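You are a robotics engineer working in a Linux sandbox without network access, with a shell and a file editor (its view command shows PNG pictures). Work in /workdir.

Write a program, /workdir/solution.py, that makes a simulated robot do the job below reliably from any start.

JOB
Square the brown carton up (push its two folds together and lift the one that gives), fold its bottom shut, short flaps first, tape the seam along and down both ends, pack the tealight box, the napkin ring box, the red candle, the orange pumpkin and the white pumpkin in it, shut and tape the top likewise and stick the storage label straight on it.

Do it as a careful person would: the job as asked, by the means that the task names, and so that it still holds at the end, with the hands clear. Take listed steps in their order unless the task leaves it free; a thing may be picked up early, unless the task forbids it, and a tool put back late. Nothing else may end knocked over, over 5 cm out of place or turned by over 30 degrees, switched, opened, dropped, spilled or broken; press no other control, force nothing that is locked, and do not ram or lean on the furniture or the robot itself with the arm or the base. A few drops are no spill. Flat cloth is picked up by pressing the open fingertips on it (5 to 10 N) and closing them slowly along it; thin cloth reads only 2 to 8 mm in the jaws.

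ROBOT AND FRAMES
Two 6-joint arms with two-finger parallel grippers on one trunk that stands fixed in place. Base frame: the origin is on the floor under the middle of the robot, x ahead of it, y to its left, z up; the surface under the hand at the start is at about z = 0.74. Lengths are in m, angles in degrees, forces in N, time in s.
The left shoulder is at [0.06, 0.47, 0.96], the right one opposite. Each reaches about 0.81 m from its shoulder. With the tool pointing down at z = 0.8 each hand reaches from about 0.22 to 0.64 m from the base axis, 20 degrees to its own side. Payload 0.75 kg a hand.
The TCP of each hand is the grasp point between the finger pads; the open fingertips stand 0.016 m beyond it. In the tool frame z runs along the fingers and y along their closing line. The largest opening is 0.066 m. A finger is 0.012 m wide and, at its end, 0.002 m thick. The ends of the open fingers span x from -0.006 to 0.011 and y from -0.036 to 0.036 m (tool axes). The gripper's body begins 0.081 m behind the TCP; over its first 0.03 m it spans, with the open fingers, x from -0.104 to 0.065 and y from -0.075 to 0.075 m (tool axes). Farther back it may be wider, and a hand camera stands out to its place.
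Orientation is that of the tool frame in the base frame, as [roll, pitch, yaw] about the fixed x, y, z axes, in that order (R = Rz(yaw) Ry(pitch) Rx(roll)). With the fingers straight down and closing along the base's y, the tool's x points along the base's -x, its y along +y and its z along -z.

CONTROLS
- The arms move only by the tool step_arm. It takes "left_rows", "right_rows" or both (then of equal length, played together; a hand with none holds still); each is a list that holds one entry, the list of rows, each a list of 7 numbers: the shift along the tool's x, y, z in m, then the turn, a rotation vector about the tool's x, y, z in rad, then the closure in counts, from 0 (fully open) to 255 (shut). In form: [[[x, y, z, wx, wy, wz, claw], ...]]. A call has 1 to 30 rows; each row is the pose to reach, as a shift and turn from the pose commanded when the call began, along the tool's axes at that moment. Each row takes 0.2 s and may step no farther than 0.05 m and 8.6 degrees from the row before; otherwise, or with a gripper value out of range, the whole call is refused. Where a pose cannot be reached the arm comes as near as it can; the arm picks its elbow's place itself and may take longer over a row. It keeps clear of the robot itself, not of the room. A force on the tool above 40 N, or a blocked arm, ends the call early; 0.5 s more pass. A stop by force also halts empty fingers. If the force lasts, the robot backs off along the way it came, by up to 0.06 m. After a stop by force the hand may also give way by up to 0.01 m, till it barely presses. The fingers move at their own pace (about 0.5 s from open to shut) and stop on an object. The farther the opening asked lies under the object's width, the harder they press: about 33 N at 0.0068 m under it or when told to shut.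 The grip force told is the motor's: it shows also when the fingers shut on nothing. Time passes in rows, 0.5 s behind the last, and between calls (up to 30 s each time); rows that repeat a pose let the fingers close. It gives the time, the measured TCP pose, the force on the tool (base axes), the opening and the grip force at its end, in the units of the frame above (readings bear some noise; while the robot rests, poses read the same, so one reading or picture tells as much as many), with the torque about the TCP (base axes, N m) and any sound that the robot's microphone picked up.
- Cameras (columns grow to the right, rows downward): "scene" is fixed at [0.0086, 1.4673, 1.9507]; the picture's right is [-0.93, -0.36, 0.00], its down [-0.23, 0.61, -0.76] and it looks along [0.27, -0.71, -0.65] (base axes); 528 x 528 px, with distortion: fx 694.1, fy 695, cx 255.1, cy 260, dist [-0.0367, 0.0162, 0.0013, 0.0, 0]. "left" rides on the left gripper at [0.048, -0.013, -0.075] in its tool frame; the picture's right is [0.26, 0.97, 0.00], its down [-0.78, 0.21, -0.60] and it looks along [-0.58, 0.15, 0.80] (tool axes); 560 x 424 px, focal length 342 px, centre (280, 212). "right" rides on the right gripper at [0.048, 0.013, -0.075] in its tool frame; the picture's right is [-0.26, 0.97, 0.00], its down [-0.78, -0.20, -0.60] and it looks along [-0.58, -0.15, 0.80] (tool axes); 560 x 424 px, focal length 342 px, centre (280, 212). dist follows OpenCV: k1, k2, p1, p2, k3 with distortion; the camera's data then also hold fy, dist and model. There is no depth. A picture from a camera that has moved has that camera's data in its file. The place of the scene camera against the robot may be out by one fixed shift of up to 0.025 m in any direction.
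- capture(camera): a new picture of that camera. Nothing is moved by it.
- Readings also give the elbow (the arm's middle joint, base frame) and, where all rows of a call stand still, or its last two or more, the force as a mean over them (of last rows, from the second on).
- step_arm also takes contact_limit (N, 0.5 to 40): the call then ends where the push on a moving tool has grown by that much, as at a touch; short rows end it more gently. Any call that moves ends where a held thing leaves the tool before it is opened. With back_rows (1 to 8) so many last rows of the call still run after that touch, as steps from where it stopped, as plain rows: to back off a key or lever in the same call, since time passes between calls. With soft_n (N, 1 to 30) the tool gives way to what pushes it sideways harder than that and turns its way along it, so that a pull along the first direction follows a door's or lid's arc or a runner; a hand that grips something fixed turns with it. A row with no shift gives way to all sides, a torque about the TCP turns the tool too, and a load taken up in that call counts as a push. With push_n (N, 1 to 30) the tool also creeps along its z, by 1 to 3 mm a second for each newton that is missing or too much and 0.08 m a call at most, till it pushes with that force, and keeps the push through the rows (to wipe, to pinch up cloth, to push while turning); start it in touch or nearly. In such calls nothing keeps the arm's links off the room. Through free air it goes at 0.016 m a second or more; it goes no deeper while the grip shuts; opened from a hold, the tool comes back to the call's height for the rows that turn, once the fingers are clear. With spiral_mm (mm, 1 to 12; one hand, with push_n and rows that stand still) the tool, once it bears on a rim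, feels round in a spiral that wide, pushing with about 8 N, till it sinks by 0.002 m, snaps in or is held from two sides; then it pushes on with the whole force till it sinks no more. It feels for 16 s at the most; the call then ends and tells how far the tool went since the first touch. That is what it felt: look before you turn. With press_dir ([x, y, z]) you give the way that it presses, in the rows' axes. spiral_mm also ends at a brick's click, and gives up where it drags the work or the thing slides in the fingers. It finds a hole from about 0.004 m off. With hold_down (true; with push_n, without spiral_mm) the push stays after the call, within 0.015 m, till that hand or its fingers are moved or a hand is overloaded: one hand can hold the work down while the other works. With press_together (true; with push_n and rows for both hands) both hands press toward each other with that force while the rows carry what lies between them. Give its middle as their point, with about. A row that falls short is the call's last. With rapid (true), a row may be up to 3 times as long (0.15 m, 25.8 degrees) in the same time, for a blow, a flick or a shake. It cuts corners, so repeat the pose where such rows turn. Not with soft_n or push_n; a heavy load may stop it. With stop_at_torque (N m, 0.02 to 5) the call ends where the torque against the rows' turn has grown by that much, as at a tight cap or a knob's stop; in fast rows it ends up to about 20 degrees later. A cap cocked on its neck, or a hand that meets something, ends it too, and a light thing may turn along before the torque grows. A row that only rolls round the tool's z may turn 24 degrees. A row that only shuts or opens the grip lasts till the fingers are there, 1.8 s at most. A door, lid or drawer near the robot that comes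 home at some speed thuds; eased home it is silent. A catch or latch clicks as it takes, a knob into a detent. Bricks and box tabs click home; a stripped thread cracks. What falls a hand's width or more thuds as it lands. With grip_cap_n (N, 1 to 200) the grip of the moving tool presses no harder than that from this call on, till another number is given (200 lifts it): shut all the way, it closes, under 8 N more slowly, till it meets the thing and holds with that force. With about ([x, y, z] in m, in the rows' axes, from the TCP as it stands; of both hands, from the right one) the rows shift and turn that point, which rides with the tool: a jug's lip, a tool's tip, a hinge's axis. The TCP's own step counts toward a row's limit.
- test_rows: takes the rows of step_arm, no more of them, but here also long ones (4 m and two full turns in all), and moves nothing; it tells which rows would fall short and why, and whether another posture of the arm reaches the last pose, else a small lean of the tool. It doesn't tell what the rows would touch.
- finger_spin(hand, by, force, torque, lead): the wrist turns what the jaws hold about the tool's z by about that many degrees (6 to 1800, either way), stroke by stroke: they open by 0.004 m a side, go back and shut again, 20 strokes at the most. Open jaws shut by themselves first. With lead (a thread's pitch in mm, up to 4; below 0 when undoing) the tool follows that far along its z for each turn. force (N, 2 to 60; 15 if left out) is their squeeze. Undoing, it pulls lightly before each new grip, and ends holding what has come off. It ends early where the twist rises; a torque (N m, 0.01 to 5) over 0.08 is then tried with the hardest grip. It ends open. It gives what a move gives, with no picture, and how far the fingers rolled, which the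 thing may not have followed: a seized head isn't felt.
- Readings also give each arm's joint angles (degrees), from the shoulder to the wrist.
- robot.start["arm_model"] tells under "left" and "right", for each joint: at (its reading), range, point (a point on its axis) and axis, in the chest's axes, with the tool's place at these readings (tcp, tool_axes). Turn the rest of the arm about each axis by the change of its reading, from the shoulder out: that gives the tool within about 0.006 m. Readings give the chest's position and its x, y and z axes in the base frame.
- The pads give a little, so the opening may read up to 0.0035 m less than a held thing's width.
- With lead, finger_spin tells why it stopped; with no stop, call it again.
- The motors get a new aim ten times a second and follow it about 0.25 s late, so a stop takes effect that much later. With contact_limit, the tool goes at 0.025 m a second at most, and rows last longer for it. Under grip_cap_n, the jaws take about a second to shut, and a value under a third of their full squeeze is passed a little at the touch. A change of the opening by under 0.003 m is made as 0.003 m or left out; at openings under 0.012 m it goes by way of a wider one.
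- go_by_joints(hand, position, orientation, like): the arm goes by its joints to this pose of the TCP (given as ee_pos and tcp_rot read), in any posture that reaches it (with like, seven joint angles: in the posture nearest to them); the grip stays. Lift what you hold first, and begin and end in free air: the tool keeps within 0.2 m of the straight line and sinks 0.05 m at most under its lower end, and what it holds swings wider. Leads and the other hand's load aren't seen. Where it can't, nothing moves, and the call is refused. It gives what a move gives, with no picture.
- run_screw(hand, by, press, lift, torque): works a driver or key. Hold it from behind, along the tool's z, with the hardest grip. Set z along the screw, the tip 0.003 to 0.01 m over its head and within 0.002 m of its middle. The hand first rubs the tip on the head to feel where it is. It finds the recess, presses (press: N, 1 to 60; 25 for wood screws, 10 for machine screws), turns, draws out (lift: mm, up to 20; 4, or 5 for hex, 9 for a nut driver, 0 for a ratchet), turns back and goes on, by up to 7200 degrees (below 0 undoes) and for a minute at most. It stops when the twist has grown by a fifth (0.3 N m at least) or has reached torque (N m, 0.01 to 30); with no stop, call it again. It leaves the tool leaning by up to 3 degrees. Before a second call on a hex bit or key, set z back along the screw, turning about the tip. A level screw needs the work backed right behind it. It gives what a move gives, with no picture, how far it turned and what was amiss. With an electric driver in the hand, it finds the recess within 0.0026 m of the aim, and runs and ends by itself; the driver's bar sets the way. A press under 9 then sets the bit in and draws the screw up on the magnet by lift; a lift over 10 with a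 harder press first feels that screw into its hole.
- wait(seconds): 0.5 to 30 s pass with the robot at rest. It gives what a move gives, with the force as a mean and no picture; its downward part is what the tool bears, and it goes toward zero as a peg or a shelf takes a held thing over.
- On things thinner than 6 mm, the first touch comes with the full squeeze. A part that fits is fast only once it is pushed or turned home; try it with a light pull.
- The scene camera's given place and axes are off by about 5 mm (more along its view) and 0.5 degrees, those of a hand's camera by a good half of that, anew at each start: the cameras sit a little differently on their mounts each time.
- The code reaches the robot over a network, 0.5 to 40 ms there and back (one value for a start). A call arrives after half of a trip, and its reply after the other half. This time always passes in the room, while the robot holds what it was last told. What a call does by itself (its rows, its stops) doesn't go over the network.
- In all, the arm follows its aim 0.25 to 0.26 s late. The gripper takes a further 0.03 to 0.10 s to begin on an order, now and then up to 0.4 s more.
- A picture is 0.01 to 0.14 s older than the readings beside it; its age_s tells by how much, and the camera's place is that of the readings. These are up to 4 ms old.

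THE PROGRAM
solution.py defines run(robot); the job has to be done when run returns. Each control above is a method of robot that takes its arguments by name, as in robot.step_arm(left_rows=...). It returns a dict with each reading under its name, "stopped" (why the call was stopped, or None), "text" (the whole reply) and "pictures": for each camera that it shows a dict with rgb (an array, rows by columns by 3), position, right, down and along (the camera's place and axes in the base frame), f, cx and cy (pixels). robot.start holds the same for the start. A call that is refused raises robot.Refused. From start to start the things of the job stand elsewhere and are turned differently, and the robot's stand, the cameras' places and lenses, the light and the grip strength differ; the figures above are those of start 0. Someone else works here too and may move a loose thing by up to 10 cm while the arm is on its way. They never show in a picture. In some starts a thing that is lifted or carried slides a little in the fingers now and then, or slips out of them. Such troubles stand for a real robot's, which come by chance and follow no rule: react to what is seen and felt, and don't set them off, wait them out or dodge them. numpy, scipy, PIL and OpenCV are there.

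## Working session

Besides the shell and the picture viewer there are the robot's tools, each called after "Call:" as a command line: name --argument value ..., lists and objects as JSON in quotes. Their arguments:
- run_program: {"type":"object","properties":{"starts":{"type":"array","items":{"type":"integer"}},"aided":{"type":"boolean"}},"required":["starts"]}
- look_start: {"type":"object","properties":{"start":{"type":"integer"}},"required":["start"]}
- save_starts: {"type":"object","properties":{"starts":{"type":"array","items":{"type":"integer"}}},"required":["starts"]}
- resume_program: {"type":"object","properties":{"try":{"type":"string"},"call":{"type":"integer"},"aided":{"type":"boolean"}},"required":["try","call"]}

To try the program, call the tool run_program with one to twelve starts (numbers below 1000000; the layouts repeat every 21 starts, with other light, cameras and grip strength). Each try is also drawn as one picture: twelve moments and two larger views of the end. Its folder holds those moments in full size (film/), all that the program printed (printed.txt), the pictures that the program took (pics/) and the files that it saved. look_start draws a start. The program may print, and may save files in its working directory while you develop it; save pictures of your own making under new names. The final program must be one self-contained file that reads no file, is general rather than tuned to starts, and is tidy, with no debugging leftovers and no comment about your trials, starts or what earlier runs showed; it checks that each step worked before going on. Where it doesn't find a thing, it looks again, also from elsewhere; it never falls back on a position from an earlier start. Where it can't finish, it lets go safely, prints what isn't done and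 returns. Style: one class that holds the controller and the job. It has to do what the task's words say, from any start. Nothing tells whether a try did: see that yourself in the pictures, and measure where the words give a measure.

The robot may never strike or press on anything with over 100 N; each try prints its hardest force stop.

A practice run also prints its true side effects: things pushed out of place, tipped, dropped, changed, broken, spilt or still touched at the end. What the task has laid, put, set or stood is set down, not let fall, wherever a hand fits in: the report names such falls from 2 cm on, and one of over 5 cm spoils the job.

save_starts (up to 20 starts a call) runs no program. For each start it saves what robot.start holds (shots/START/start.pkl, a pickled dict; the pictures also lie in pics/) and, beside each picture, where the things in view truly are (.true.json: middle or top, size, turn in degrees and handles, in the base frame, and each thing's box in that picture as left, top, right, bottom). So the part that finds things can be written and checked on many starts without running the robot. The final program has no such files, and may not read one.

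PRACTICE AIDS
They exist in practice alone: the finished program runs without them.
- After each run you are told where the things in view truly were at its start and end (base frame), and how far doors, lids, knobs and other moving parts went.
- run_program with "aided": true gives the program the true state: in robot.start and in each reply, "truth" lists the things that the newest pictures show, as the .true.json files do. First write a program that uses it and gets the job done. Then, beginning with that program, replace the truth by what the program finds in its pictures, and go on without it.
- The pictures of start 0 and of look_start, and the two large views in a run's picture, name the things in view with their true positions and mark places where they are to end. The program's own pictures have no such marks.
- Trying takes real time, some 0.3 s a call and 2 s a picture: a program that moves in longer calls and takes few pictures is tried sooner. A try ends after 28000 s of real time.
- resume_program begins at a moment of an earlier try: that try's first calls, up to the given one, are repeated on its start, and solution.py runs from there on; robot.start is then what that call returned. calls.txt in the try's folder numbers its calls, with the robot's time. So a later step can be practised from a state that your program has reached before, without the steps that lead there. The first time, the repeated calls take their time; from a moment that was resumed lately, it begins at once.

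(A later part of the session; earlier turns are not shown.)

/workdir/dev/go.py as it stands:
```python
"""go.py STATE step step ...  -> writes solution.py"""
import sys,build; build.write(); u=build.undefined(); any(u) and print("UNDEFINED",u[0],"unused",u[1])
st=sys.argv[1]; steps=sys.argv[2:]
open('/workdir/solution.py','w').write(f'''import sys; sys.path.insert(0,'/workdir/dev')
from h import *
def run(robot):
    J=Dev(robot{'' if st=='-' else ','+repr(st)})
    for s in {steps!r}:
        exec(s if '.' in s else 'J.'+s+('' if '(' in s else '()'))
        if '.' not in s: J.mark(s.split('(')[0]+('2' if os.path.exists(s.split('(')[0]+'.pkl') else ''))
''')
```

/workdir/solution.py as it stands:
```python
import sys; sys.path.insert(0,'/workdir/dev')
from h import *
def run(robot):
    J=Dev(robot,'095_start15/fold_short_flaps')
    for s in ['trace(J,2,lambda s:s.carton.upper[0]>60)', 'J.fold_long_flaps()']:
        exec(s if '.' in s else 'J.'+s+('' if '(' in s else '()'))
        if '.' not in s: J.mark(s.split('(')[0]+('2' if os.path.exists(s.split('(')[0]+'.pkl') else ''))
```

```bash
cd /workdir; cat src/00_head.py src/10_ctrl.py
```

```text
"""Erect, tape, pack, close and label a carton with two arms."""
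import itertools
import re
from types import SimpleNamespace

import cv2
import numpy as np
from scipy import ndimage
from scipy.spatial.transform import Rotation

HANDS = ("left", "right")
SIDE = {"left": -1.0, "right": 1.0}
OTHER = {"left": "right", "right": "left"}
TABLE = 0.74
X, Y, Z = np.eye(3)

# The arms: links, joint ranges and how their soft servos trail a command.
SHOULDER = {"left": np.array([0.06, 0.47, 0.96]), "right": np.array([0.06, -0.47, 0.96])}
UPPER_ARM = np.array([0.0595, 0.0, 0.3])
FOREARM = 0.3
WRIST_TO_TCP = 0.1997
TIP = 0.016
JOINT_RANGE = np.radians([[-175, 175], [-104, 70], [2, 178], [-175, 175], [-105, 126], [-175, 175]])
STIFFNESS = np.array([43.0, 265.0, 227.0, 78.0, 37.0, 10.4])
SAG_PER_NM = np.radians([0.0, 0.149, 0.156, 0.65, 0.3, 2.8])
FRICTION = np.radians([0.1, 0.116, 0.42, 0.12, 0.19, 0.2])
FRICTION_PER_NM = np.radians([0.0, 0.093, 0.0, 0.0, 0.0, 0.0])
SWEEP = np.array([1.0, 1.0, 1.0, 0.3, 0.3, 0.1])
MOST_LAG = 0.047
MOST_LIFT = 11.2
ROW_TIME = 0.2
OPEN, SHUT = 0, 255

# The hand behind its fingers, as blocks in the tool frame: rail, two cameras and wrist.
HAND_BLOCKS = [((-0.02, -0.077, -0.095), (0.02, 0.077, -0.07)), ((0.02, -0.03, -0.1), (0.065, 0.03, -0.07)),
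               ((-0.115, -0.03, -0.135), (-0.02, 0.03, -0.088)), ((-0.04, -0.04, -0.23), (0.04, 0.04, -0.095))]

# The carton: from its middle to the long and short walls and to their creases; its flaps and card.
HALF = (0.087, 0.122)
CREASE = (0.056, 0.052)
FLAP = 0.0855
CARD = 0.004
FLOOR = 0.008
TOP, END = CREASE[0] + CARD / 2, HALF[1] + CARD / 2

# The folds of the flat carton, from the middle of its lower long wall, and the spots of the hands that bear on them.
FOLD = {"left": 0.12, "right": -0.29}
FOLD_TIP = {"left": np.array([-0.005, 0.0, TIP]), "right": np.array([0.002, -0.012, TIP])}
FOLD_JAWS = {"left": 0.066, "right": 0.024}
FINGER_BACK = np.array([0.002, 0.018, TIP - 0.038])

# Where the carton best stands; for each kind of work, the hand that has to reach farthest, the place about the
# carton's foot to which it takes its wrist, and how far from the shoulder that may be, and how much this matters.
WORK_PLACE = np.array([0.38, -0.02])
FAR_WRISTS = {"packing": ("left", (0, 0.03, 0.3), 0.572, 2.5), "folding": ("right", (0.01, -0.35, 0.14), 0.575, 1),
              "taping": ("right", (-0.2, 0.29, 0.3), 0.545, 1)}

# Shares of a model's edges that are found in the pictures when it fits well, and at the least.
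GOOD_FIT, FAIR_FIT = 0.46, 0.41

# Joint angles (degrees) at which a hand rests, without and with the gun, and from which it looks over the table.
REST, GUN_REST = (10, -15, 105, 0, 90, 10), (42, -9, 106, 77, -30, -75)
SURVEY = [(20, 5, 95, 0, 95, 20), (0, 15, 100, 65, 75, 20), (25, 30, 50, 50, 70, 105), (45, 10, 65, 10, 85, 140),
          (45, 10, 90, -25, 115, -35), (30, 25, 60, -35, 100, -55), (50, 15, 80, -55, 55, -100),
          (35, -10, 120, -50, 75, -80), (35, -15, 105, 5, 105, -10)]

TRIES = 4


class Unfinished(Exception):
    """A step of the job could not be done."""


def closure(width):
    """The gripper's counts for an opening."""
    return 255 * (1 - width / 0.066)


def unit(v):
    v = np.asarray(v, float)
    return v / np.linalg.norm(v, axis=-1, keepdims=True)


def turn(axis, degrees):
    """Rotation matrix about an axis."""
    return cv2.Rodrigues(np.asarray(axis, float) * np.radians(degrees))[0]


def pose(position=(0, 0, 0), rotation=None):
    out = np.eye(4)
    out[:3, 3] = position
    if rotation is not None:
        out[:3, :3] = rotation
    return out


def inverse(frame):
    return pose(-frame[:3, :3].T @ frame[:3, 3], frame[:3, :3].T)


def apply(frame, points):
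    return np.asarray(points, float) @ frame[:3, :3].T + frame[:3, 3]


def rotvec(rotation):
    return Rotation.from_matrix(rotation).as_rotvec()


def blend(a, b, share):
    """The pose a share of the way from a to b."""
    swing = cv2.Rodrigues(rotvec(a[:3, :3].T @ b[:3, :3]) * share)[0]
    return pose(a[:3, 3] + share * (b[:3, 3] - a[:3, 3]), a[:3, :3] @ swing)


def gap(a, b):
    """Distance (m) and angle (degrees) between two poses."""
    return (np.linalg.norm(a[:3, 3] - b[:3, 3]),
            np.degrees(np.linalg.norm(rotvec(a[:3, :3].T @ b[:3, :3]))))


def aim(along, jaws):
    """Tool rotation with the fingers along one direction and closing as nearly as can be along another."""
    z = unit(along)
    x = unit(np.cross(jaws, z))
    return np.column_stack([x, np.cross(z, x), z])


def at_tip(point, rotation, tip=TIP * Z):
    """Tool pose that puts the middle between the fingertips, or another spot of the tool, at a point."""
    return pose(np.asarray(point, float) - rotation @ tip, rotation)


def arm_chain(hand, q):
    """Points and axes of the six joints, and the tool's pose."""
    s, deg = SIDE[hand], np.degrees(q)
    r1 = turn(Z, s * deg[0])
    r2 = r1 @ turn(Y, deg[1])
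    r3 = r2 @ turn(Y, deg[2])
    r4 = r3 @ turn(Z, s * deg[3])
    r5 = r4 @ turn(Y, deg[4])
    shoulder = SHOULDER[hand]
    elbow = shoulder + r2 @ UPPER_ARM
    wrist = elbow + FOREARM * r3[:, 2]
    points = np.array([shoulder, shoulder, elbow, wrist, wrist, wrist])
    axes = np.array([s * Z, r1[:, 1], r1[:, 1], s * r3[:, 2], r4[:, 1], s * r5[:, 2]])
    return points, axes, pose(wrist + WRIST_TO_TCP * r5[:, 2], r5 @ turn(Z, s * deg[5]))


def arm_postures(hand, tool):
    """The two sets of joint angles that give a tool pose, and how far inside its reach the wrist is."""
    s = SIDE[hand]
    w = tool[:3, 3] - WRIST_TO_TCP * tool[:3, 2] - SHOULDER[hand]
    upper, crook = np.linalg.norm(UPPER_ARM), np.arctan2(UPPER_ARM[0], UPPER_ARM[2])
    bend = np.arccos(np.clip((w @ w - upper ** 2 - FOREARM ** 2) / (2 * upper * FOREARM), -1, 1))
    q1 = np.arctan2(w[1], w[0])
    q2 = (np.arctan2(np.hypot(w[0], w[1]), w[2]) - crook
          - np.arctan2(FOREARM * np.sin(bend), upper + FOREARM * np.cos(bend)))
    q3 = bend + crook
    rest = (turn(Z, np.degrees(q1)) @ turn(Y, np.degrees(q2 + q3))).T @ tool[:3, :3]
    postures = []
    for flip in (1, -1):
        q4 = np.arctan2(flip * rest[1, 2], flip * rest[0, 2])
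        q5 = flip * np.arccos(np.clip(rest[2, 2], -1, 1))
        roll = (turn(Z, np.degrees(q4)) @ turn(Y, np.degrees(q5))).T @ rest
        postures.append(np.array([s * q1, q2, q3, s * q4, q5, s * np.arctan2(roll[1, 0], roll[0, 0])]))
    return postures, upper + FOREARM - np.linalg.norm(w)


def nearest_posture(hand, tool, near):
    postures, spare = arm_postures(hand, tool)
    return min(postures, key=lambda q: np.abs(q - near).sum()), spare


def in_range(q, margin=0.0):
    return bool((q > JOINT_RANGE[:, 0] + margin).all() and (q < JOINT_RANGE[:, 1] - margin).all())


def stages(route, pace):
    """Postures in even steps along a route of postures, without its first."""
    steps = []
    for start, end in zip(route, route[1:]):
        change = np.abs(end - start)
        count = max(change.sum() / 0.33, change @ [0.6, 0.6, 0.4, 0.15, 0.2, 0.0] / 0.08) / pace
        steps += list(np.linspace(start, end, int(count) + 2)[1:])
    return steps


def levers(hand, q, point):
    """How a point of the tool moves with each joint."""
    points, axes, tool = arm_chain(hand, q)
    return np.cross(axes, apply(tool, point) - points)


def weight_torques(hand, q, load=None):
    """Torque of the links' weight, and of a load (mass, place in the tool frame), at each joint."""
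    points, axes, tool = arm_chain(hand, q)
    masses = [(0.79, points[1] + 0.69 * (points[2] - points[1]), 2),
              (0.73, points[2] + 0.625 * (points[3] - points[2]), 3),
              (0.75, apply(tool, [-0.008, 0.0, -0.105]), 6)]
    if load is not None:
        masses.append((load[0], apply(tool, load[1]), 6))
    torques = np.zeros(6)
    for mass, place, joints in masses:
        lever = place - points[:joints]
        torques[:joints] += 9.81 * mass * (axes[:joints, 1] * lever[:, 0] - axes[:joints, 0] * lever[:, 1])
    return torques


def camera_mount(hand):
    """Nominal pose of a hand's camera in its tool frame."""
    s = SIDE[hand]
    return pose([0.048, 0.0136 * s, -0.0748], aim([-0.5768, -0.1525 * s, 0.8025], [-0.7757, -0.2057 * s, -0.5966]))


def small_motion(shift, swing):
    return pose(shift, cv2.Rodrigues(np.asarray(swing, float))[0])


def robust_step(misses, x, width):
    """One step of a fit of values x, each expected within about one of zero, that discounts misses beyond a width."""
    miss = misses(x)
    slope = np.column_stack([(misses(x + 1e-3 * e) - miss) / 1e-3 for e in np.eye(len(x))])
    weight = 0.5 / (1 + (miss / width) ** 2) ** 2 / width ** 2
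    return x - np.linalg.solve(slope.T @ (slope * weight[:, None]) + np.eye(len(x)), slope.T @ (weight * miss) + x)


def project(view, points):
    """Pixels at which points show in a view, and their depths."""
    local = apply(inverse(view.frame), points)
    depth = local[..., 2]
    flat = local[..., :2] / np.maximum(depth, 1e-3)[..., None]
    return flat * view.f + view.centre, depth


def sight(view, pixels):
    """Unit rays through pixels, in the camera's axes."""
    flat = (np.asarray(pixels, float) - view.centre) / view.f
    return unit(np.concatenate([flat, np.ones_like(flat[..., :1])], axis=-1))


def block_points(low, high, step=0.008):
    """Points all over the faces of an upright block."""
    grid = np.stack(np.meshgrid(*[np.linspace(a, b, int(np.ceil((b - a) / step)) + 1) for a, b in zip(low, high)]), -1)
    grid = grid.reshape(-1, 3)
    return grid[(np.isclose(grid, low) | np.isclose(grid, high)).any(1)]


def block(frame, low, high):
    """A solid: the frame at its middle and its half sizes."""
    low, high = np.asarray(low, float), np.asarray(high, float)
    return frame @ pose((low + high) / 2), (high - low) / 2


def clearance(points, solids, enough=0.05):
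    """Least distance from points to solids, up to what is enough; below zero where a point lies inside one.

    A solid with only two half sizes is an upright cylinder.
    """
    least = enough
    low, high = points.min(0), points.max(0)
    for frame, half in solids:
        if np.linalg.norm(np.clip(frame[:3, 3], low, high) - frame[:3, 3]) > np.linalg.norm(half) + max(least, 0):
            continue
        local = (points - frame[:3, 3]) @ frame[:3, :3]
        if len(half) == 2:
            local = np.column_stack([np.hypot(local[:, 0], local[:, 1]), local[:, 2]])
        beyond = np.abs(local) - half
        beyond = beyond[(beyond < least).all(1)]
        if len(beyond):
            least = min(least, (np.linalg.norm(np.maximum(beyond, 0), axis=1) + np.minimum(beyond.max(1), 0)).min())
    return least


def finger_points(width):
    """Points on the two tapering fingers, in the tool frame."""
    back, across, outer, side = np.reshape(np.meshgrid(np.arange(0, 0.088, 0.007), (-1, 0, 1), (0, 1), (-1, 1)), (4, -1))
    wide, thick = np.interp(back, [0, 0.056], [0.006, 0.027]), np.interp(back, [0, 0.056], [0.003, 0.025])
    return np.column_stack([0.002 + across * wide, side * (width / 2 + outer * thick), TIP - back])


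HAND_POINTS = np.vstack([block_points(low, high, 0.016) for low, high in HAND_BLOCKS])


def carton_at(frame, skew=0.0, upper=(0, 0, 0, 0), lower=(0, 0, 0, 0)):
    """A state of the carton: y runs along its seam, z toward its upper flaps, and sides count from +x round z."""
    return SimpleNamespace(frame=frame, skew=skew, upper=np.array(upper, float), lower=np.array(lower, float))


def altered(record, **changes):
    return SimpleNamespace(**{**vars(record), **changes})


def lying_carton(floor, opening):
    """The carton lying on a long wall, whose middle is floor, and opened by so many degrees."""
    middle = CARD * Z + turn(X, 90 - opening) @ Z * (HALF[0] - CARD / 2)
    return carton_at(floor @ pose(middle, turn(Y, -90)), opening - 90)


def wall_frame(carton, side):
    """Frame in the middle of a wall, with x out of it."""
    inner = turn(Z, 90 * side + carton.skew * (1 - side % 2)) @ X * (HALF[side % 2] - CARD / 2)
    return carton.frame @ pose(inner, turn(Z, 90 * side + carton.skew * (side % 2))) @ pose(X * CARD / 2)


def flap_frame(carton, side, angle, end=1):
    """Frame on a flap's crease, with z along the flap and x out of its outer face."""
    return wall_frame(carton, side) @ pose(rotation=turn(X, 90 - 90 * end)) @ pose(CREASE[side % 2] * Z, turn(Y, -angle))


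def carton_solids(carton):
    """The four walls, four upper and four lower flaps."""
    sizes = [np.array([CARD / 2, HALF[1 - side % 2] - CARD / 2, CREASE[side % 2]]) for side in range(4)]
    solids = [(wall_frame(carton, side), size) for side, size in enumerate(sizes)]
    for end, angles in ((1, carton.upper), (-1, carton.lower)):
        solids += [(flap_frame(carton, side, angle, end) @ pose(Z * FLAP / 2), np.array([CARD / 2, sizes[side][1] - 0.002, FLAP / 2]))
                   for side, angle in enumerate(angles)]
    return solids


def hidden(eye, points, solids):
    """Which points are hidden from an eye by solids."""
    out = np.zeros(len(points), bool)
    for frame, half in solids:
        start, way = apply(inverse(frame), eye), (points - eye) @ frame[:3, :3] + 1e-12
        shares = np.sort([(half - 0.0003 - start) / way, (0.0003 - half - start) / way], axis=0)
        out |= np.maximum(shares[0].max(1), 0) < np.minimum(shares[1].min(1), 1)
    return out


def along_lines(vertices, lines, step):
    """Spots at even steps along lines between vertices: the line of each, and its share of the way."""
    counts = np.round(np.linalg.norm(vertices[lines[:, 0]] - vertices[lines[:, 1]], axis=1) / step).astype(int)
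    return np.repeat(lines, counts, axis=0), np.concatenate([(np.arange(count) + 0.5) / count for count in counts])[:, None]


def corners(low, high):
    return np.array(list(itertools.product(*zip(low, high))))


def lathe(profile, middle=(0, 0)):
    """Points on a round body, given by radii and heights."""
    return np.array([(middle[0] + radius * np.cos(a), middle[1] + radius * np.sin(a), height)
                     for radius, height in profile for a in np.arange(24) * np.pi / 12])


FOOTPRINT = block_points([-0.09, -0.125, 0.03], [0.09, 0.125, 0.03], 0.02)
BLOCK_EDGES = np.array([(k, k | bit) for k in range(8) for bit in (1, 2, 4) if not k & bit])

# Colours against the table's, in logs: red over green, blue over green, and green from darkest to lightest.
COLOURS = {"wood": [(0.02, -0.04, -1.2, 0.4), (-0.07, 0.1, -1.2, 0.5), (0.1, -0.13, -1.2, -0.1), (0.18, -0.13, -1.5, -0.4),
                    (-0.15, 0.17, 0.0, 0.5), (-0.12, 0.27, 0.1, 0.6)],
           "other": [(0.2, 0.2, -1.0, 0.1), (-0.28, 0.43, -3.0, -0.4), (-0.05, 0.28, -3.0, -1.0)],
           "green": [(-0.95, 0.08, -0.6, 0.3), (-0.7, 0.15, -1.2, 0.5), (-0.5, 0.0, -1.8, -0.3)],
           "blue": [(-0.62, 0.86, -1.2, 0.3), (-0.48, 0.7, -0.5, 0.5), (-0.36, 0.7, -1.8, -0.7)],
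           "red": [(0.95, 0.25, -2.0, -0.3), (0.7, 0.15, -2.0, -0.9), (0.5, 0.39, -1.5, 0.0)],
< truncated lines 356-407 >
...+ (green - np.clip(green, dark, light)) ** 2 for r, b, dark, light in samples]
        fits[name] = np.exp(-np.min(distance, axis=0) / 0.015) + 1e-30
    total = sum(fits.values())
    return {name: (fit / total).astype(np.float32) for name, fit in fits.items()}


def shown_parts(name, frame):
    """The coloured parts of a thing that show as it lies."""
    return GUN_FROM_BELOW if name == GUN and frame[2, 2] < -0.95 else SHAPES[name]


def thing_solids(name, frame):
    """Solids round a loose thing."""
    solids = []
    for _, points in SHAPES[name]:
        middle, half = block(frame, points.min(0), points.max(0))
        solids.append((middle, half if len(points) == 8 else half[1:]))
    if name == GUN:
        solids[1] = block(frame, [0.17, -0.03, -0.028], [0.225, 0.02, 0.025])
        solids.append((frame @ pose([0.236, -0.026, 0]), np.array([0.021, 0.028])))
    return solids


class CartonPacker:
    """Drives the two arms through the job."""

    def __init__(self, robot):
        self.robot = robot
        self.dice = np.random.default_rng(0)
        self.things = {}
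        self.fixtures = [block(np.eye(4), [-0.3, -0.6, 0], [0.17, 0.6, 0.835])]
        self.fixtures += [(pose(shoulder - 0.06 * Z), np.array([0.09, 0.11])) for shoulder in SHOULDER.values()]
        self.heard = ""
        self.carton = None
        self.guesses = []
        self.packed = {}
        self.gun_place = None
        self.gun_out = False
        self.taped = False
        self.feeder = None
        self.label_aside = None
        self.bare = np.ones(len(TAPE_SPOTS), bool)
        self.troubles = 0
        self.table_edge = 0.2
        self.arms = {}
        for hand in HANDS:
            q = np.radians(np.delete(robot.start[f"{hand}_joint angles"], 2))
            self.arms[hand] = SimpleNamespace(
                read=q, goal=q, asked=q, sent=None, lean=np.zeros(6), trim=np.zeros(6), claw=OPEN, load=None,
                push=np.zeros(3), point=TIP * Z, holds=None, grip=None, wood=None,
                offsets=np.zeros(6), base=np.eye(4), mount=camera_mount(hand), width=0.066, force=np.zeros(3))
        self.note(robot.start)

    # ---------------------------------------------------------------- the controller

    def note(self, reply):
        """Take over the readings of a reply."""
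        self.reply = reply
        self.heard += " ".join(line for line in reply["text"].splitlines() if line.startswith("heard"))
        for hand, arm in self.arms.items():
            rotation = Rotation.from_euler("xyz", reply[f"{hand}_tcp_rot"], degrees=True).as_matrix()
            told = np.radians(np.delete(reply[f"{hand}_joint angles"], 2))
            fine = nearest_posture(hand, pose(reply[f"{hand}_ee_pos"], rotation), told)[0]
            arm.read = fine if np.abs(fine - told).max() < 0.004 else told
            arm.width = reply[f"{hand}_width"]
            arm.force = np.array(reply[f"{hand}_force"])
        return reply

    def tool_at(self, hand, q):
        """True pose of the tool at these joint readings."""
        arm = self.arms[hand]
        return arm.base @ arm_chain(hand, q + arm.offsets)[2]

    def tool(self, hand):
        return self.tool_at(hand, self.arms[hand].read)

    def goal(self, hand):
        return self.tool_at(hand, self.arms[hand].goal)

    def postures(self, hand, tool, margin=0.03):
        """Joint readings at which the tool truly has a pose."""
        arm = self.arms[hand]
        postures, spare = arm_postures(hand, inverse(arm.base) @ tool)
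        return [q - arm.offsets for q in postures if spare > margin / 5 and in_range(q - arm.offsets, margin)]

    def posture(self, hand, tool, near, margin=0.01):
        """Joint readings, close to given ones, at which the tool has a pose.

        The tool may lean a little aside: where the wrist is nearly straight, so that the forearm need not spin round,
        and where the shoulder cannot raise the arm.
        """
        arm = self.arms[hand]
        wanted, last = inverse(arm.base) @ tool, near + arm.offsets
        q, spare = nearest_posture(hand, wanted, last)
        free = np.ones(6)
        play = np.arcsin(min(1, np.interp(abs(q[4]), [0.2, 0.42], [0.15, 0]) / (abs(q[4]) + 1e-6)))
        if play:
            q, free[3] = q + np.clip((last - q)[3], -play, play) * np.array([0, 0, 0, 1, 0, -1]), 0
        if q[1] < last[1] and self.stalls(hand, near):
            q[1], free[1] = last[1], 0
        for _ in range(0 if free.all() else 5):
            _, axes, now = arm_chain(hand, q)
            miss = np.r_[apply(wanted, arm.point) - apply(now, arm.point), 0.01 * rotvec(wanted[:3, :3] @ now[:3, :3].T)]
            q += np.linalg.lstsq(np.hstack([levers(hand, q, arm.point), 0.01 * axes]).T * free, miss, rcond=None)[0]
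        if spare < margin / 5 or not in_range(q - arm.offsets, margin):
            raise Unfinished(f"the {hand} hand cannot reach {np.round(tool[:3, 3], 3)}")
        return q - arm.offsets

    def stalls(self, hand, q):
        """Whether an arm and its load are stretched too far out for the shoulder to raise them."""
        return self.arms[hand].load is not None and weight_torques(hand, q, self.arms[hand].load)[1] > MOST_LIFT

    def command(self, hand, q):
        """The pose to ask for so that the soft joints, with their sag and friction, arrive at q."""
        arm = self.arms[hand]
        arm.lean = np.clip(arm.lean + (q - arm.goal) / np.radians(0.08), -1, 1)
        arm.goal = q
        torques = weight_torques(hand, q, arm.load)
        lead = (FRICTION + FRICTION_PER_NM * np.abs(torques)) * arm.lean - SAG_PER_NM * torques
        strain = levers(hand, q, arm.point) @ arm.push / STIFFNESS
        lead += strain / max(1, np.linalg.norm(strain @ levers(hand, q, TIP * Z)) / MOST_LAG)
        arm.asked = q + lead + arm.trim
        return arm_chain(hand, arm.asked)[2]

    def jump(self, hand, q):
        """Go to a posture by an absolute command, which also pins down what the robot was last told."""
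        arm = self.arms[hand]
        asked = self.command(hand, q)
        self.note(self.robot.go_by_joints(
            hand=hand, position=asked[:3, 3].tolist(), like=np.degrees(np.insert(q, 2, 0)).tolist(),
            orientation=Rotation.from_matrix(asked[:3, :3]).as_euler("xyz", degrees=True).tolist()))
        arm.sent = asked

    def play(self, tracks, pushes=None, jolts=2, **options):
        """Run joint tracks (hand -> postures, one a row) together.

        pushes gives the forces that hands are to exert by the last row, and from then on.
        jolts is how often the move is taken up again after a stop by force at a hand that pushes on purpose.
        """
        count = max(len(track) for track in tracks.values())
        ramps = {hand: np.linspace(arm.push, (pushes or {}).get(hand, arm.push), count + 1)[1:] for hand, arm in self.arms.items()}
        steps = {hand: np.pad(tracks.get(hand, [arm.goal]), ((0, count), (0, 0)), "edge")[:count] for hand, arm in self.arms.items()}
        for first in range(0, count, 30):
            rows = {f"{hand}_rows": [self.rows(hand, steps[hand][first:first + 30], ramps[hand][first:])] for hand in tracks}
            reply = self.note(self.robot.step_arm(**rows, rapid=True, **options))
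            short = re.findall(r"(left|right) hand out of reach", reply["text"])
            if reply["stopped"] or any(np.abs(self.arms[hand].read - self.arms[hand].goal).max() > 0.6 for hand in short):
                self.relax()
                jolt = re.search(r"row (\d+) \((left|right) hand\): the force", reply["stopped"] or "")
                if not (jolts and jolt and ramps[jolt[2]].any()):
                    raise Unfinished(f"a move fell short: {reply['stopped'] or 'out of reach'}")
                row = first + int(jolt[1]) - 1
                self.play({hand: np.linspace(arm.goal, steps[hand][row], 5) for hand, arm in self.arms.items()},
                          {hand: ramps[hand][row] * (0.8 if hand == jolt[2] else 1) for hand in HANDS}, jolts - 1)
                return self.play({hand: steps[hand][row:] for hand in tracks}, pushes, jolts - 1, **options)
            for hand in short:
                self.jump(hand, self.arms[hand].goal)

    def rows(self, hand, track, pushes):
        """The rows that lead a hand along a track while it exerts these forces."""
        arm, rows = self.arms[hand], []
        origin = inverse(arm.sent)
        for q, arm.push in zip(track, pushes):
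            arm.sent = self.command(hand, q)
            step = origin @ arm.sent
            rows.append([*step[:3, 3].tolist(), *rotvec(step[:3, :3]).tolist(), arm.claw])
        return rows

    def relax(self):
        """Let both hands stay where they are, without pushing."""
        for hand, arm in self.arms.items():
            arm.goal, arm.lean, arm.push = arm.read, np.zeros(6), np.zeros(3)
            self.jump(hand, arm.read)

    def track(self, starts, paths, speed, spin, margin=0.01):
        """Joint tracks that lead the tools from postures along straight lines through poses, in step with each other."""
        last = {hand: self.tool_at(hand, q) for hand, q in starts.items()}
        tracks = {hand: [q] for hand, q in starts.items()}
        for k in range(max(len(path) for path in paths.values())):
            ends = {hand: path[min(k, len(path) - 1)] for hand, path in paths.items()}
            time = max(np.max(np.divide(gap(last[hand], end), (speed, spin))) for hand, end in ends.items())
            done, shares = 0, list(np.linspace(1, 0, int(time / ROW_TIME - 1e-6) + 1, endpoint=False))
            while shares:
                row = {hand: self.posture(hand, blend(last[hand], end, shares[-1]), tracks[hand][-1], margin)
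                       for hand, end in ends.items()}
                if all(np.abs(q - tracks[hand][-1]).max() < 0.28 for hand, q in row.items()):
                    done = shares.pop()
                    for hand, q in row.items():
                        tracks[hand].append(q)
                elif shares[-1] - done > 1e-4:
                    shares.append((shares[-1] + done) / 2)
                else:
                    raise Unfinished("a wrist cannot follow its way")
            last = ends
        return {hand: track[1:] for hand, track in tracks.items()}

    def move(self, speed=0.15, spin=50, exact=False, pushes=None, **paths):
        """Move hands through true tool poses, as in move(left=pose, right=[pose, pose])."""
        paths = {hand: [path] if isinstance(path, np.ndarray) else list(path) for hand, path in paths.items()}
        self.play(self.track({hand: self.arms[hand].goal for hand in paths}, paths, speed, spin), pushes)
        if exact:
            self.settle(*paths)

    def swing(self, **routes):
        """Move hands through free air by turning their joints evenly from posture to posture."""
        tracks = {}
        for hand, route in routes.items():
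            arm = self.arms[hand]
            arm.trim, arm.push = np.zeros(6), np.zeros(3)
            tracks[hand] = stages([arm.goal, *route], 0.5 if arm.holds else 1.0)
        self.play(tracks)

    def settle(self, *hands, tolerance=0.0015):
        """In free air, trim the command till the tools are where they are meant to be."""
        for _ in range(3):
            off = [hand for hand in hands
                   if gap(self.tool(hand), self.goal(hand))[0] > tolerance and not self.stalls(hand, self.arms[hand].goal)]
            if not off:
                return
            for hand in off:
                arm = self.arms[hand]
                error = arm.goal - arm.read
                arm.trim = arm.trim + np.clip(error, -0.03, 0.03) * np.where(error * arm.lean > 0, 0.9, 0.3)
                arm.lean = np.clip(arm.lean + error / np.radians(0.15), -1, 1)
            self.play({hand: [self.arms[hand].goal] for hand in off})

    def claw(self, rows=3, cap=None, **closures):
        """Set grippers, as in claw(left=SHUT)."""
        for hand, closure in closures.items():
            self.arms[hand].claw = float(closure)
        options = {} if cap is None else {"grip_cap_n": cap}
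        self.play({hand: [self.arms[hand].goal] * rows for hand in closures}, **options)

    def press(self, rows=3, **forces):
        """Change the forces that hands exert where they are, as in press(left=-5 * Z)."""
        self.play({hand: [self.arms[hand].goal] * rows for hand in forces}, forces)

    def feel(self, way, most, *hands):
        """Move hands along a way in small steps, till each is held back by what it touches."""
        def strain(hand):
            return np.array([(self.goal(hand) - self.tool(hand))[:3, 3] @ way, -self.arms[hand].force @ way])

        limits = {hand: strain(hand) + (0.01, 15) for hand in hands}
        for _ in range(int(most / 0.002)):
            before = {hand: strain(hand) for hand in hands}
            self.move(**{hand: self.shifted(hand, 0.002 * way) for hand in hands})
            hands = [hand for hand in hands if (strain(hand) < limits[hand]).all()]
            limits.update({hand: strain(hand) + (0.0055, 12) for hand in hands if strain(hand)[0] < before[hand][0] + 0.0008})
            if not hands:
                return
        raise Unfinished(f"the {hands[0]} hand touches nothing")

    def felt(self, hand):
        """Force on a hand's working point, from how far its joints are pushed off their command."""
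        arm = self.arms[hand]
        torques = weight_torques(hand, arm.read, arm.load)
        doubt = FRICTION + FRICTION_PER_NM * np.abs(torques)
        off = (arm.read - arm.asked - SAG_PER_NM * torques) / doubt
        give = levers(hand, arm.read, arm.point) / (STIFFNESS * doubt)[:, None]
        return np.linalg.solve(give.T @ give + np.eye(3) / 15 ** 2, give.T @ off)

    def arm_solids(self, hand, q=None):
        """Blocks round an arm, its hand and what it holds."""
        arm = self.arms[hand]
        joints, _, tool = arm_chain(hand, (arm.read if q is None else q) + arm.offsets)
        links = [block(pose(a, aim(b - a, np.cross(Z, joints[3] - joints[0]))), [-0.035, -0.035, -0.03], [0.035, 0.035, 0.32])
                 for a, b in (joints[1:3], joints[2:4])]
        fingers = [block(tool, [0.002 - wide, -arm.width / 2 - wide, TIP - far], [0.002 + wide, arm.width / 2 + wide, TIP - near])
                   for near, far, wide in ((0, 0.02, 0.01), (0.02, 0.04, 0.018), (0.04, 0.086, 0.026))]
        return links + fingers + [block(tool, *ends) for ends in HAND_BLOCKS] + (
            thing_solids(arm.holds, tool @ arm.grip) if arm.holds else [])

    def shifted(self, hand, shift):
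        return pose(shift) @ self.goal(hand)

    def pause(self, seconds):
        self.note(self.robot.wait(seconds=seconds))

    def tip(self, hand):
        """Where a hand's working point is."""
        return apply(self.tool(hand), self.arms[hand].point)
```

```bash
cd /workdir/dev; python go.py - 'J.LETGO=1' 'J.work()'; cat ../solution.py; cat h.py | head -150; free -m
```

```text
import sys; sys.path.insert(0,'/workdir/dev')
from h import *
def run(robot):
    J=Dev(robot)
    for s in ['J.LETGO=1', 'J.work()']:
        exec(s if '.' in s else 'J.'+s+('' if '(' in s else '()'))
        if '.' not in s: J.mark(s.split('(')[0]+('2' if os.path.exists(s.split('(')[0]+'.pkl') else ''))
import sys, os, pickle, time
sys.path.insert(0,'/workdir/dev')
from job import *
np.set_printoptions(precision=4,suppress=True,linewidth=200)
DRY=[]
class Proxy:
    def __init__(s,r): s.r=r; s.n=0; s.start=r.start; s.Refused=r.Refused; s.T={}; s.fresh=set(); s.up(r.start)
    def up(s,x):
        s.fresh=set()
        for t in x.get('truth',[]) or []:
            n=t['name'].replace('brown carton ',''); s.T[n]=t; s.fresh.add(n)
    def __getattr__(s,k):
        f=getattr(s.r,k)
        def g(**a):
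            x=f(**a); s.n+=1; s.up(x)
            extra=[l for l in x['text'].split('\n') if not l.startswith(('time:','left_','right_','chest','taken','stops so far','stopped in','heard: rip')) and 'joints allow' not in l]
            if x.get('stopped') or extra: [print(f'[{s.n}] !! {k}',x.get('stopped'),extra,file=f,flush=True) for f in (open('log.txt','a'),)]
            return x
        return g
class Dev(CartonPacker):
    def __init__(self,robot,state=None):
        if state is None: super().__init__(Proxy(robot))
        else:
            d=pickle.load(open(state if state[0]=='/' else '/workdir/runs/'+state+'.pkl','rb')); n=d.pop('_n'); T=d.pop('_T')
            self.__dict__.update(d); self.robot=Proxy(robot); self.robot.n=n; self.robot.T={**T,**self.robot.T}; self.heard=''
            fresh=CartonPacker(robot) if 'left_joint angles' in robot.start else None
            for h in HANDS:
                for k,v in fresh.arms[h].__dict__.items(): self.arms[h].__dict__.setdefault(k,v)
            for k,v in fresh.__dict__.items(): self.__dict__.setdefault(k,v)
            if 'time' in robot.start: print('resumed',n,self.reply['time'],robot.start['time'])
        os.makedirs('v',exist_ok=True)
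    def say(self,*a): print(f'[{self.robot.n} {self.reply["time"]:.0f}s]',*[round(float(x),4) if isinstance(x,(float,np.floating)) else x for x in a],flush=True,file=open('log.txt','a'))
    def note(self,reply):
        super().note(reply)
        with open('log.pk','ab') as f: pickle.dump({h:(self.robot.n,reply['time'],a.sent,a.read,a.goal,a.push,np.array(reply[h+'_force']),np.array(reply[h+'_moment']),a.width) for h,a in self.arms.items()},f)
        return reply
    def mark(self,name):
        self.note(self.robot.wait(seconds=0.5))
        d={k:v for k,v in self.__dict__.items() if k!='robot'}; d['_n']=self.robot.n; d['_T']=self.robot.T
        pickle.dump(d,open(name+'.pkl','wb')); self.say('MARK',name)
    def look(self,hand,tag=''):
        v=super().look(hand); v.truth={k:self.robot.T[k] for k in self.robot.fresh}; v.tools={h:self.tool(h) for h in HANDS}; v.n=self.robot.n
        pickle.dump(v,open(f'v/{self.robot.n:04d}_{hand}{tag}.pkl','wb')); cv2.imwrite(f'v/{self.robot.n:04d}_{hand}{tag}.jpg',v.rgb[...,::-1])
        return v
    def report_carton(self,c,q,views):
        T=self.robot.T; e=''
        if 'left wall' in T and 'right wall' in T:
            B=true_box(self,0); e='err %s y%.1f'%(((c.frame-B)[:3,3]*1e3).round(),(np.degrees(np.arctan2(-c.frame[0,1],c.frame[1,1])-np.arctan2(B[1,0],B[0,0]))+90)%180-90)
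        self.say('carton q%.2f'%q,e,'skew %.1f'%c.skew,c.upper.round()); self.st('',''); pickle.dump((self.carton,c,[v.n for v in views]),open(f'v/{self.robot.n:04d}.fit','wb'))
        for v in views: cv2.imwrite(f'v/{v.n:04d}_fit.jpg',draw(v,carton_solids(c)))
    def report_thing(self,name,frame,match,q):
        t=self.robot.T.get({GUN:'red tape gun',LABEL:'storage label'}.get(name,name)); e=''
        if t: e=((frame[:3,3]-np.array(t['handles'][0] if name==GUN else t['centre']))*1e3).round(),'y%.0f'%((np.degrees(np.arctan2(frame[1,0],frame[0,0]))-t['yaw']+45)%90-45)
        self.say('see',name,'m%.2f q%.2f'%(match,q),*e)
    def report_gun(self,frame=None,q=0,views=(),tag=''):
        arm=self.arms['right']; G=self.tool('right')@arm.grip; g=self.robot.T.get('red tape gun'); B=self.carton.frame
        if frame is not None:
            D=inverse(G)@frame; self.say('gun fit q%.2f'%q,(D[:3,3]*1e3).round(),np.degrees(rotvec(D[:3,:3])).round(1)); G=frame
            for v in views:
                im=np.ascontiguousarray(v.rgb[...,::-1]); im[~v.clear]//=2
                for _,p in SHAPES[GUN]+[(0,lathe([(.012,-.025),(.012,.025)],ROLLER[:2]))]: cv2.polylines(im,[cv2.convexHull(project(v,apply(G,p))[0].round().astype(np.int32))],True,(255,255,0))
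                cv2.imwrite(f'v/{v.n:04d}_fit.jpg',im)
        e=''
        if g:
            hd=np.array(g['handles'][0]); d=G[:3,:3].T@(np.array(g['centre'])-hd); T=self.robot.T
            sw=np.cross(unit([.0934,.017,0]),unit(d)); ro=hd+G[:3,:3]@cv2.Rodrigues(sw)[0]@[.2345,-.035,0]
            e='true',(apply(inverse(true_box(self,0)),ro)*1e3).round().astype(int),'sw',np.degrees(sw[1:]).round().astype(int)
        self.say(tag,(apply(inverse(B)@G,ROLLER)*1e3).round().astype(int),*e,'w%.1f F%d q2 %.1f'%(arm.width*1e3,np.linalg.norm(arm.force),np.degrees(arm.asked-arm.read)[1]),self.heard.replace('heard: ',''))
    def report_dangle(self):
        g=self.robot.T.get('red tape gun'); arm=self.arms['right']; hd=np.array(g['handles'][0]); d=np.array(g['centre'])-hd
        self.say('dangle','' if 'red tape gun' in self.robot.fresh else 'old',((hd-self.tip('right'))*1e3).round().astype(int),'slope %.0f hd %.0f foot %.3f'%(np.degrees(np.arcsin(-unit(d)[2])),np.degrees(np.arctan2(d[1],d[0])),g['foot_top_z'][0]),'e',((self.tool('right')-self.goal('right'))[:3,3]*1e3).round().astype(int),'w%.1f'%(arm.width*1e3),arm.force.round())
    def report_label(self,tag,q=0,frame=None,views=()):
        if not views: self.snap()
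        t=self.robot.T.get('storage label'); arm=self.arms['right']; e=''
        if t:
            F=self.tool('right')@arm.grip if arm.holds and tag!='laid' else self.carton.frame@pose(.058*Z,turn(Z,90))
            e=(apply(inverse(F),t['centre'])*1e3).round(),'tilt',t['tilt'],'y%.0f'%((t['yaw']-np.degrees(np.arctan2(F[1,1],F[0,1]))+45)%90-45)
        if frame is not None: D=inverse(F)@frame if t else frame; e=(*e,'fit',(D[:3,3]*1e3).round(),np.degrees(rotvec(D[:3,:3])).round(1))
        for v in views:
            im=np.ascontiguousarray(v.rgb[...,::-1]); cv2.polylines(im,[cv2.convexHull(project(v,apply(frame,SHAPES[LABEL][0][1]))[0].round().astype(np.int32))],True,(255,0,0)); cv2.imwrite(f'v/{v.n:04d}_fit.jpg',im)
        self.say('label',tag,'q%.2f'%q,*e)
    def attempt(self,step,*d):
        self.stepname=step.__name__+''.join('_'+x.split()[0] for x in d[:1] if x not in HANDS)
        while os.path.exists(self.stepname+'.pkl'): self.stepname+='2'
        self.say('STEP',self.stepname)
        if step.__name__=='let_go' and not getattr(self,'LETGO',0): return
        ok=super().attempt(step,*d)
        if ok: self.done=getattr(self,'done',0)+1; self.mark(self.stepname)
        return ok
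    def complain(self,t):
        import traceback
        self.nt=getattr(self,'nt',0)+1; self.say('TROUBLE',self.nt,self.stepname,str(t)[:130],'@',' '.join(f'{f.name}:{f.lineno}' for f in traceback.extract_tb(t.__traceback__)[1:]))
        self.snap('_trouble'); self.mark(f'trouble{self.nt}')
    def go_on(self,most=99):
        """work() without the steps already done"""
        A,k=self.attempt,[0]; d0=getattr(self,'done',0)
        def att(*a):
            k[0]+=1
            return True if k[0]<=d0 or k[0]>d0+most else A(*a)
        type(self).attempt,old=(lambda s,*a:att(*a)),type(self).attempt
        self.work()
    def plan(self,hand,path_of,options=((),),*a,**k): return super().plan(hand,path_of,getattr(self,'FORCE',{}).get(path_of.__name__,options),*a,**k)
    def snap(self,tag=''):
        p=self.robot.capture(camera='scene')['pictures']['scene']; cv2.imwrite(f'v/{self.robot.n:04d}_scene{tag}.jpg',p['rgb'][...,::-1])
    def st(self,tag='',hands='lr'):
        T=self.robot.T; F=self.robot.fresh
        a=' '.join(''.join(w[0] for w in n.split())+f'={T[n]["now"]:.1f}' for n in sorted(F) if 'now' in T[n] and abs(T[n]['now'])>0.6 and not('bottom' in n and abs(T[n]['now']-90)<.6) and n!='back wall' and not(n=='left wall' and 'right wall' in F))
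        c=T['brown carton'] if 'brown carton' in F else None
        self.say(tag,a,'C(%d %d %d y%d t%d)'%(*np.round(np.array(c['centre'])*1e3),c['yaw'],c['tilt']) if c else '',*['|%s e%d,%d,%d F%.1f,%.1f,%.0f w%.1f'%(h[0],*np.round((self.tool(h)-self.goal(h))[:3,3]*1e3),*self.felt(h),self.arms[h].width*1e3) for h in HANDS if h[0] in hands])

def readlog(run):
    out=[]
    with open(f'/workdir/runs/{run}/log.pk','rb') as f:
        while True:
            try: out.append(pickle.load(f))
            except EOFError: return out
def true_box(J,off=(-0.001,0.005,0)):
    T=J.robot.T; l,r=np.array(T['left wall']['centre']),np.array(T['right wall']['centre']); d=l-r
    return pose((l+r)/2+off,turn(Z,np.degrees(np.arctan2(-d[0],d[1]))))

def draw(v,solids):
    im=np.ascontiguousarray(v.rgb[...,::-1]); im[~v.clear]//=2
    P=np.vstack([apply(f,corners(-h,h)) for f,h in solids]); l,t=along_lines(P,np.vstack([BLOCK_EDGES+k for k in range(0,len(P),8)]),.006)
    S=P[l[:,0]]*(1-t)+P[l[:,1]]*t
    for c,r in project(v,S[~hidden(v.frame[:3,3],S,solids)])[0].round().astype(int):
        if 0<=c<560 and 0<=r<424: im[r,c]=(255,255,0)
    return im

def trace(J,chunk=3,stop=None):
    """split every move into short calls and log the carton after each"""
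    P=CartonPacker.play
    def play(s,tracks,pushes=None,*a,**k):
        n=max(map(len,tracks.values()))
        if pushes or n>16: P(s,tracks,pushes,*a,**k); s.st('t')
        else:
            for i in range(0,n,chunk): P(s,{h:t[min(i,len(t)-1):i+chunk] for h,t in tracks.items()},None,*a,**k); s.st('t')
        if stop and stop(s): raise SystemExit
    Dev.play=play
               total        used        free      shared  buff/cache   available
Mem:            3984         371        3544          13         307        3613
Swap:              0           0           0
```

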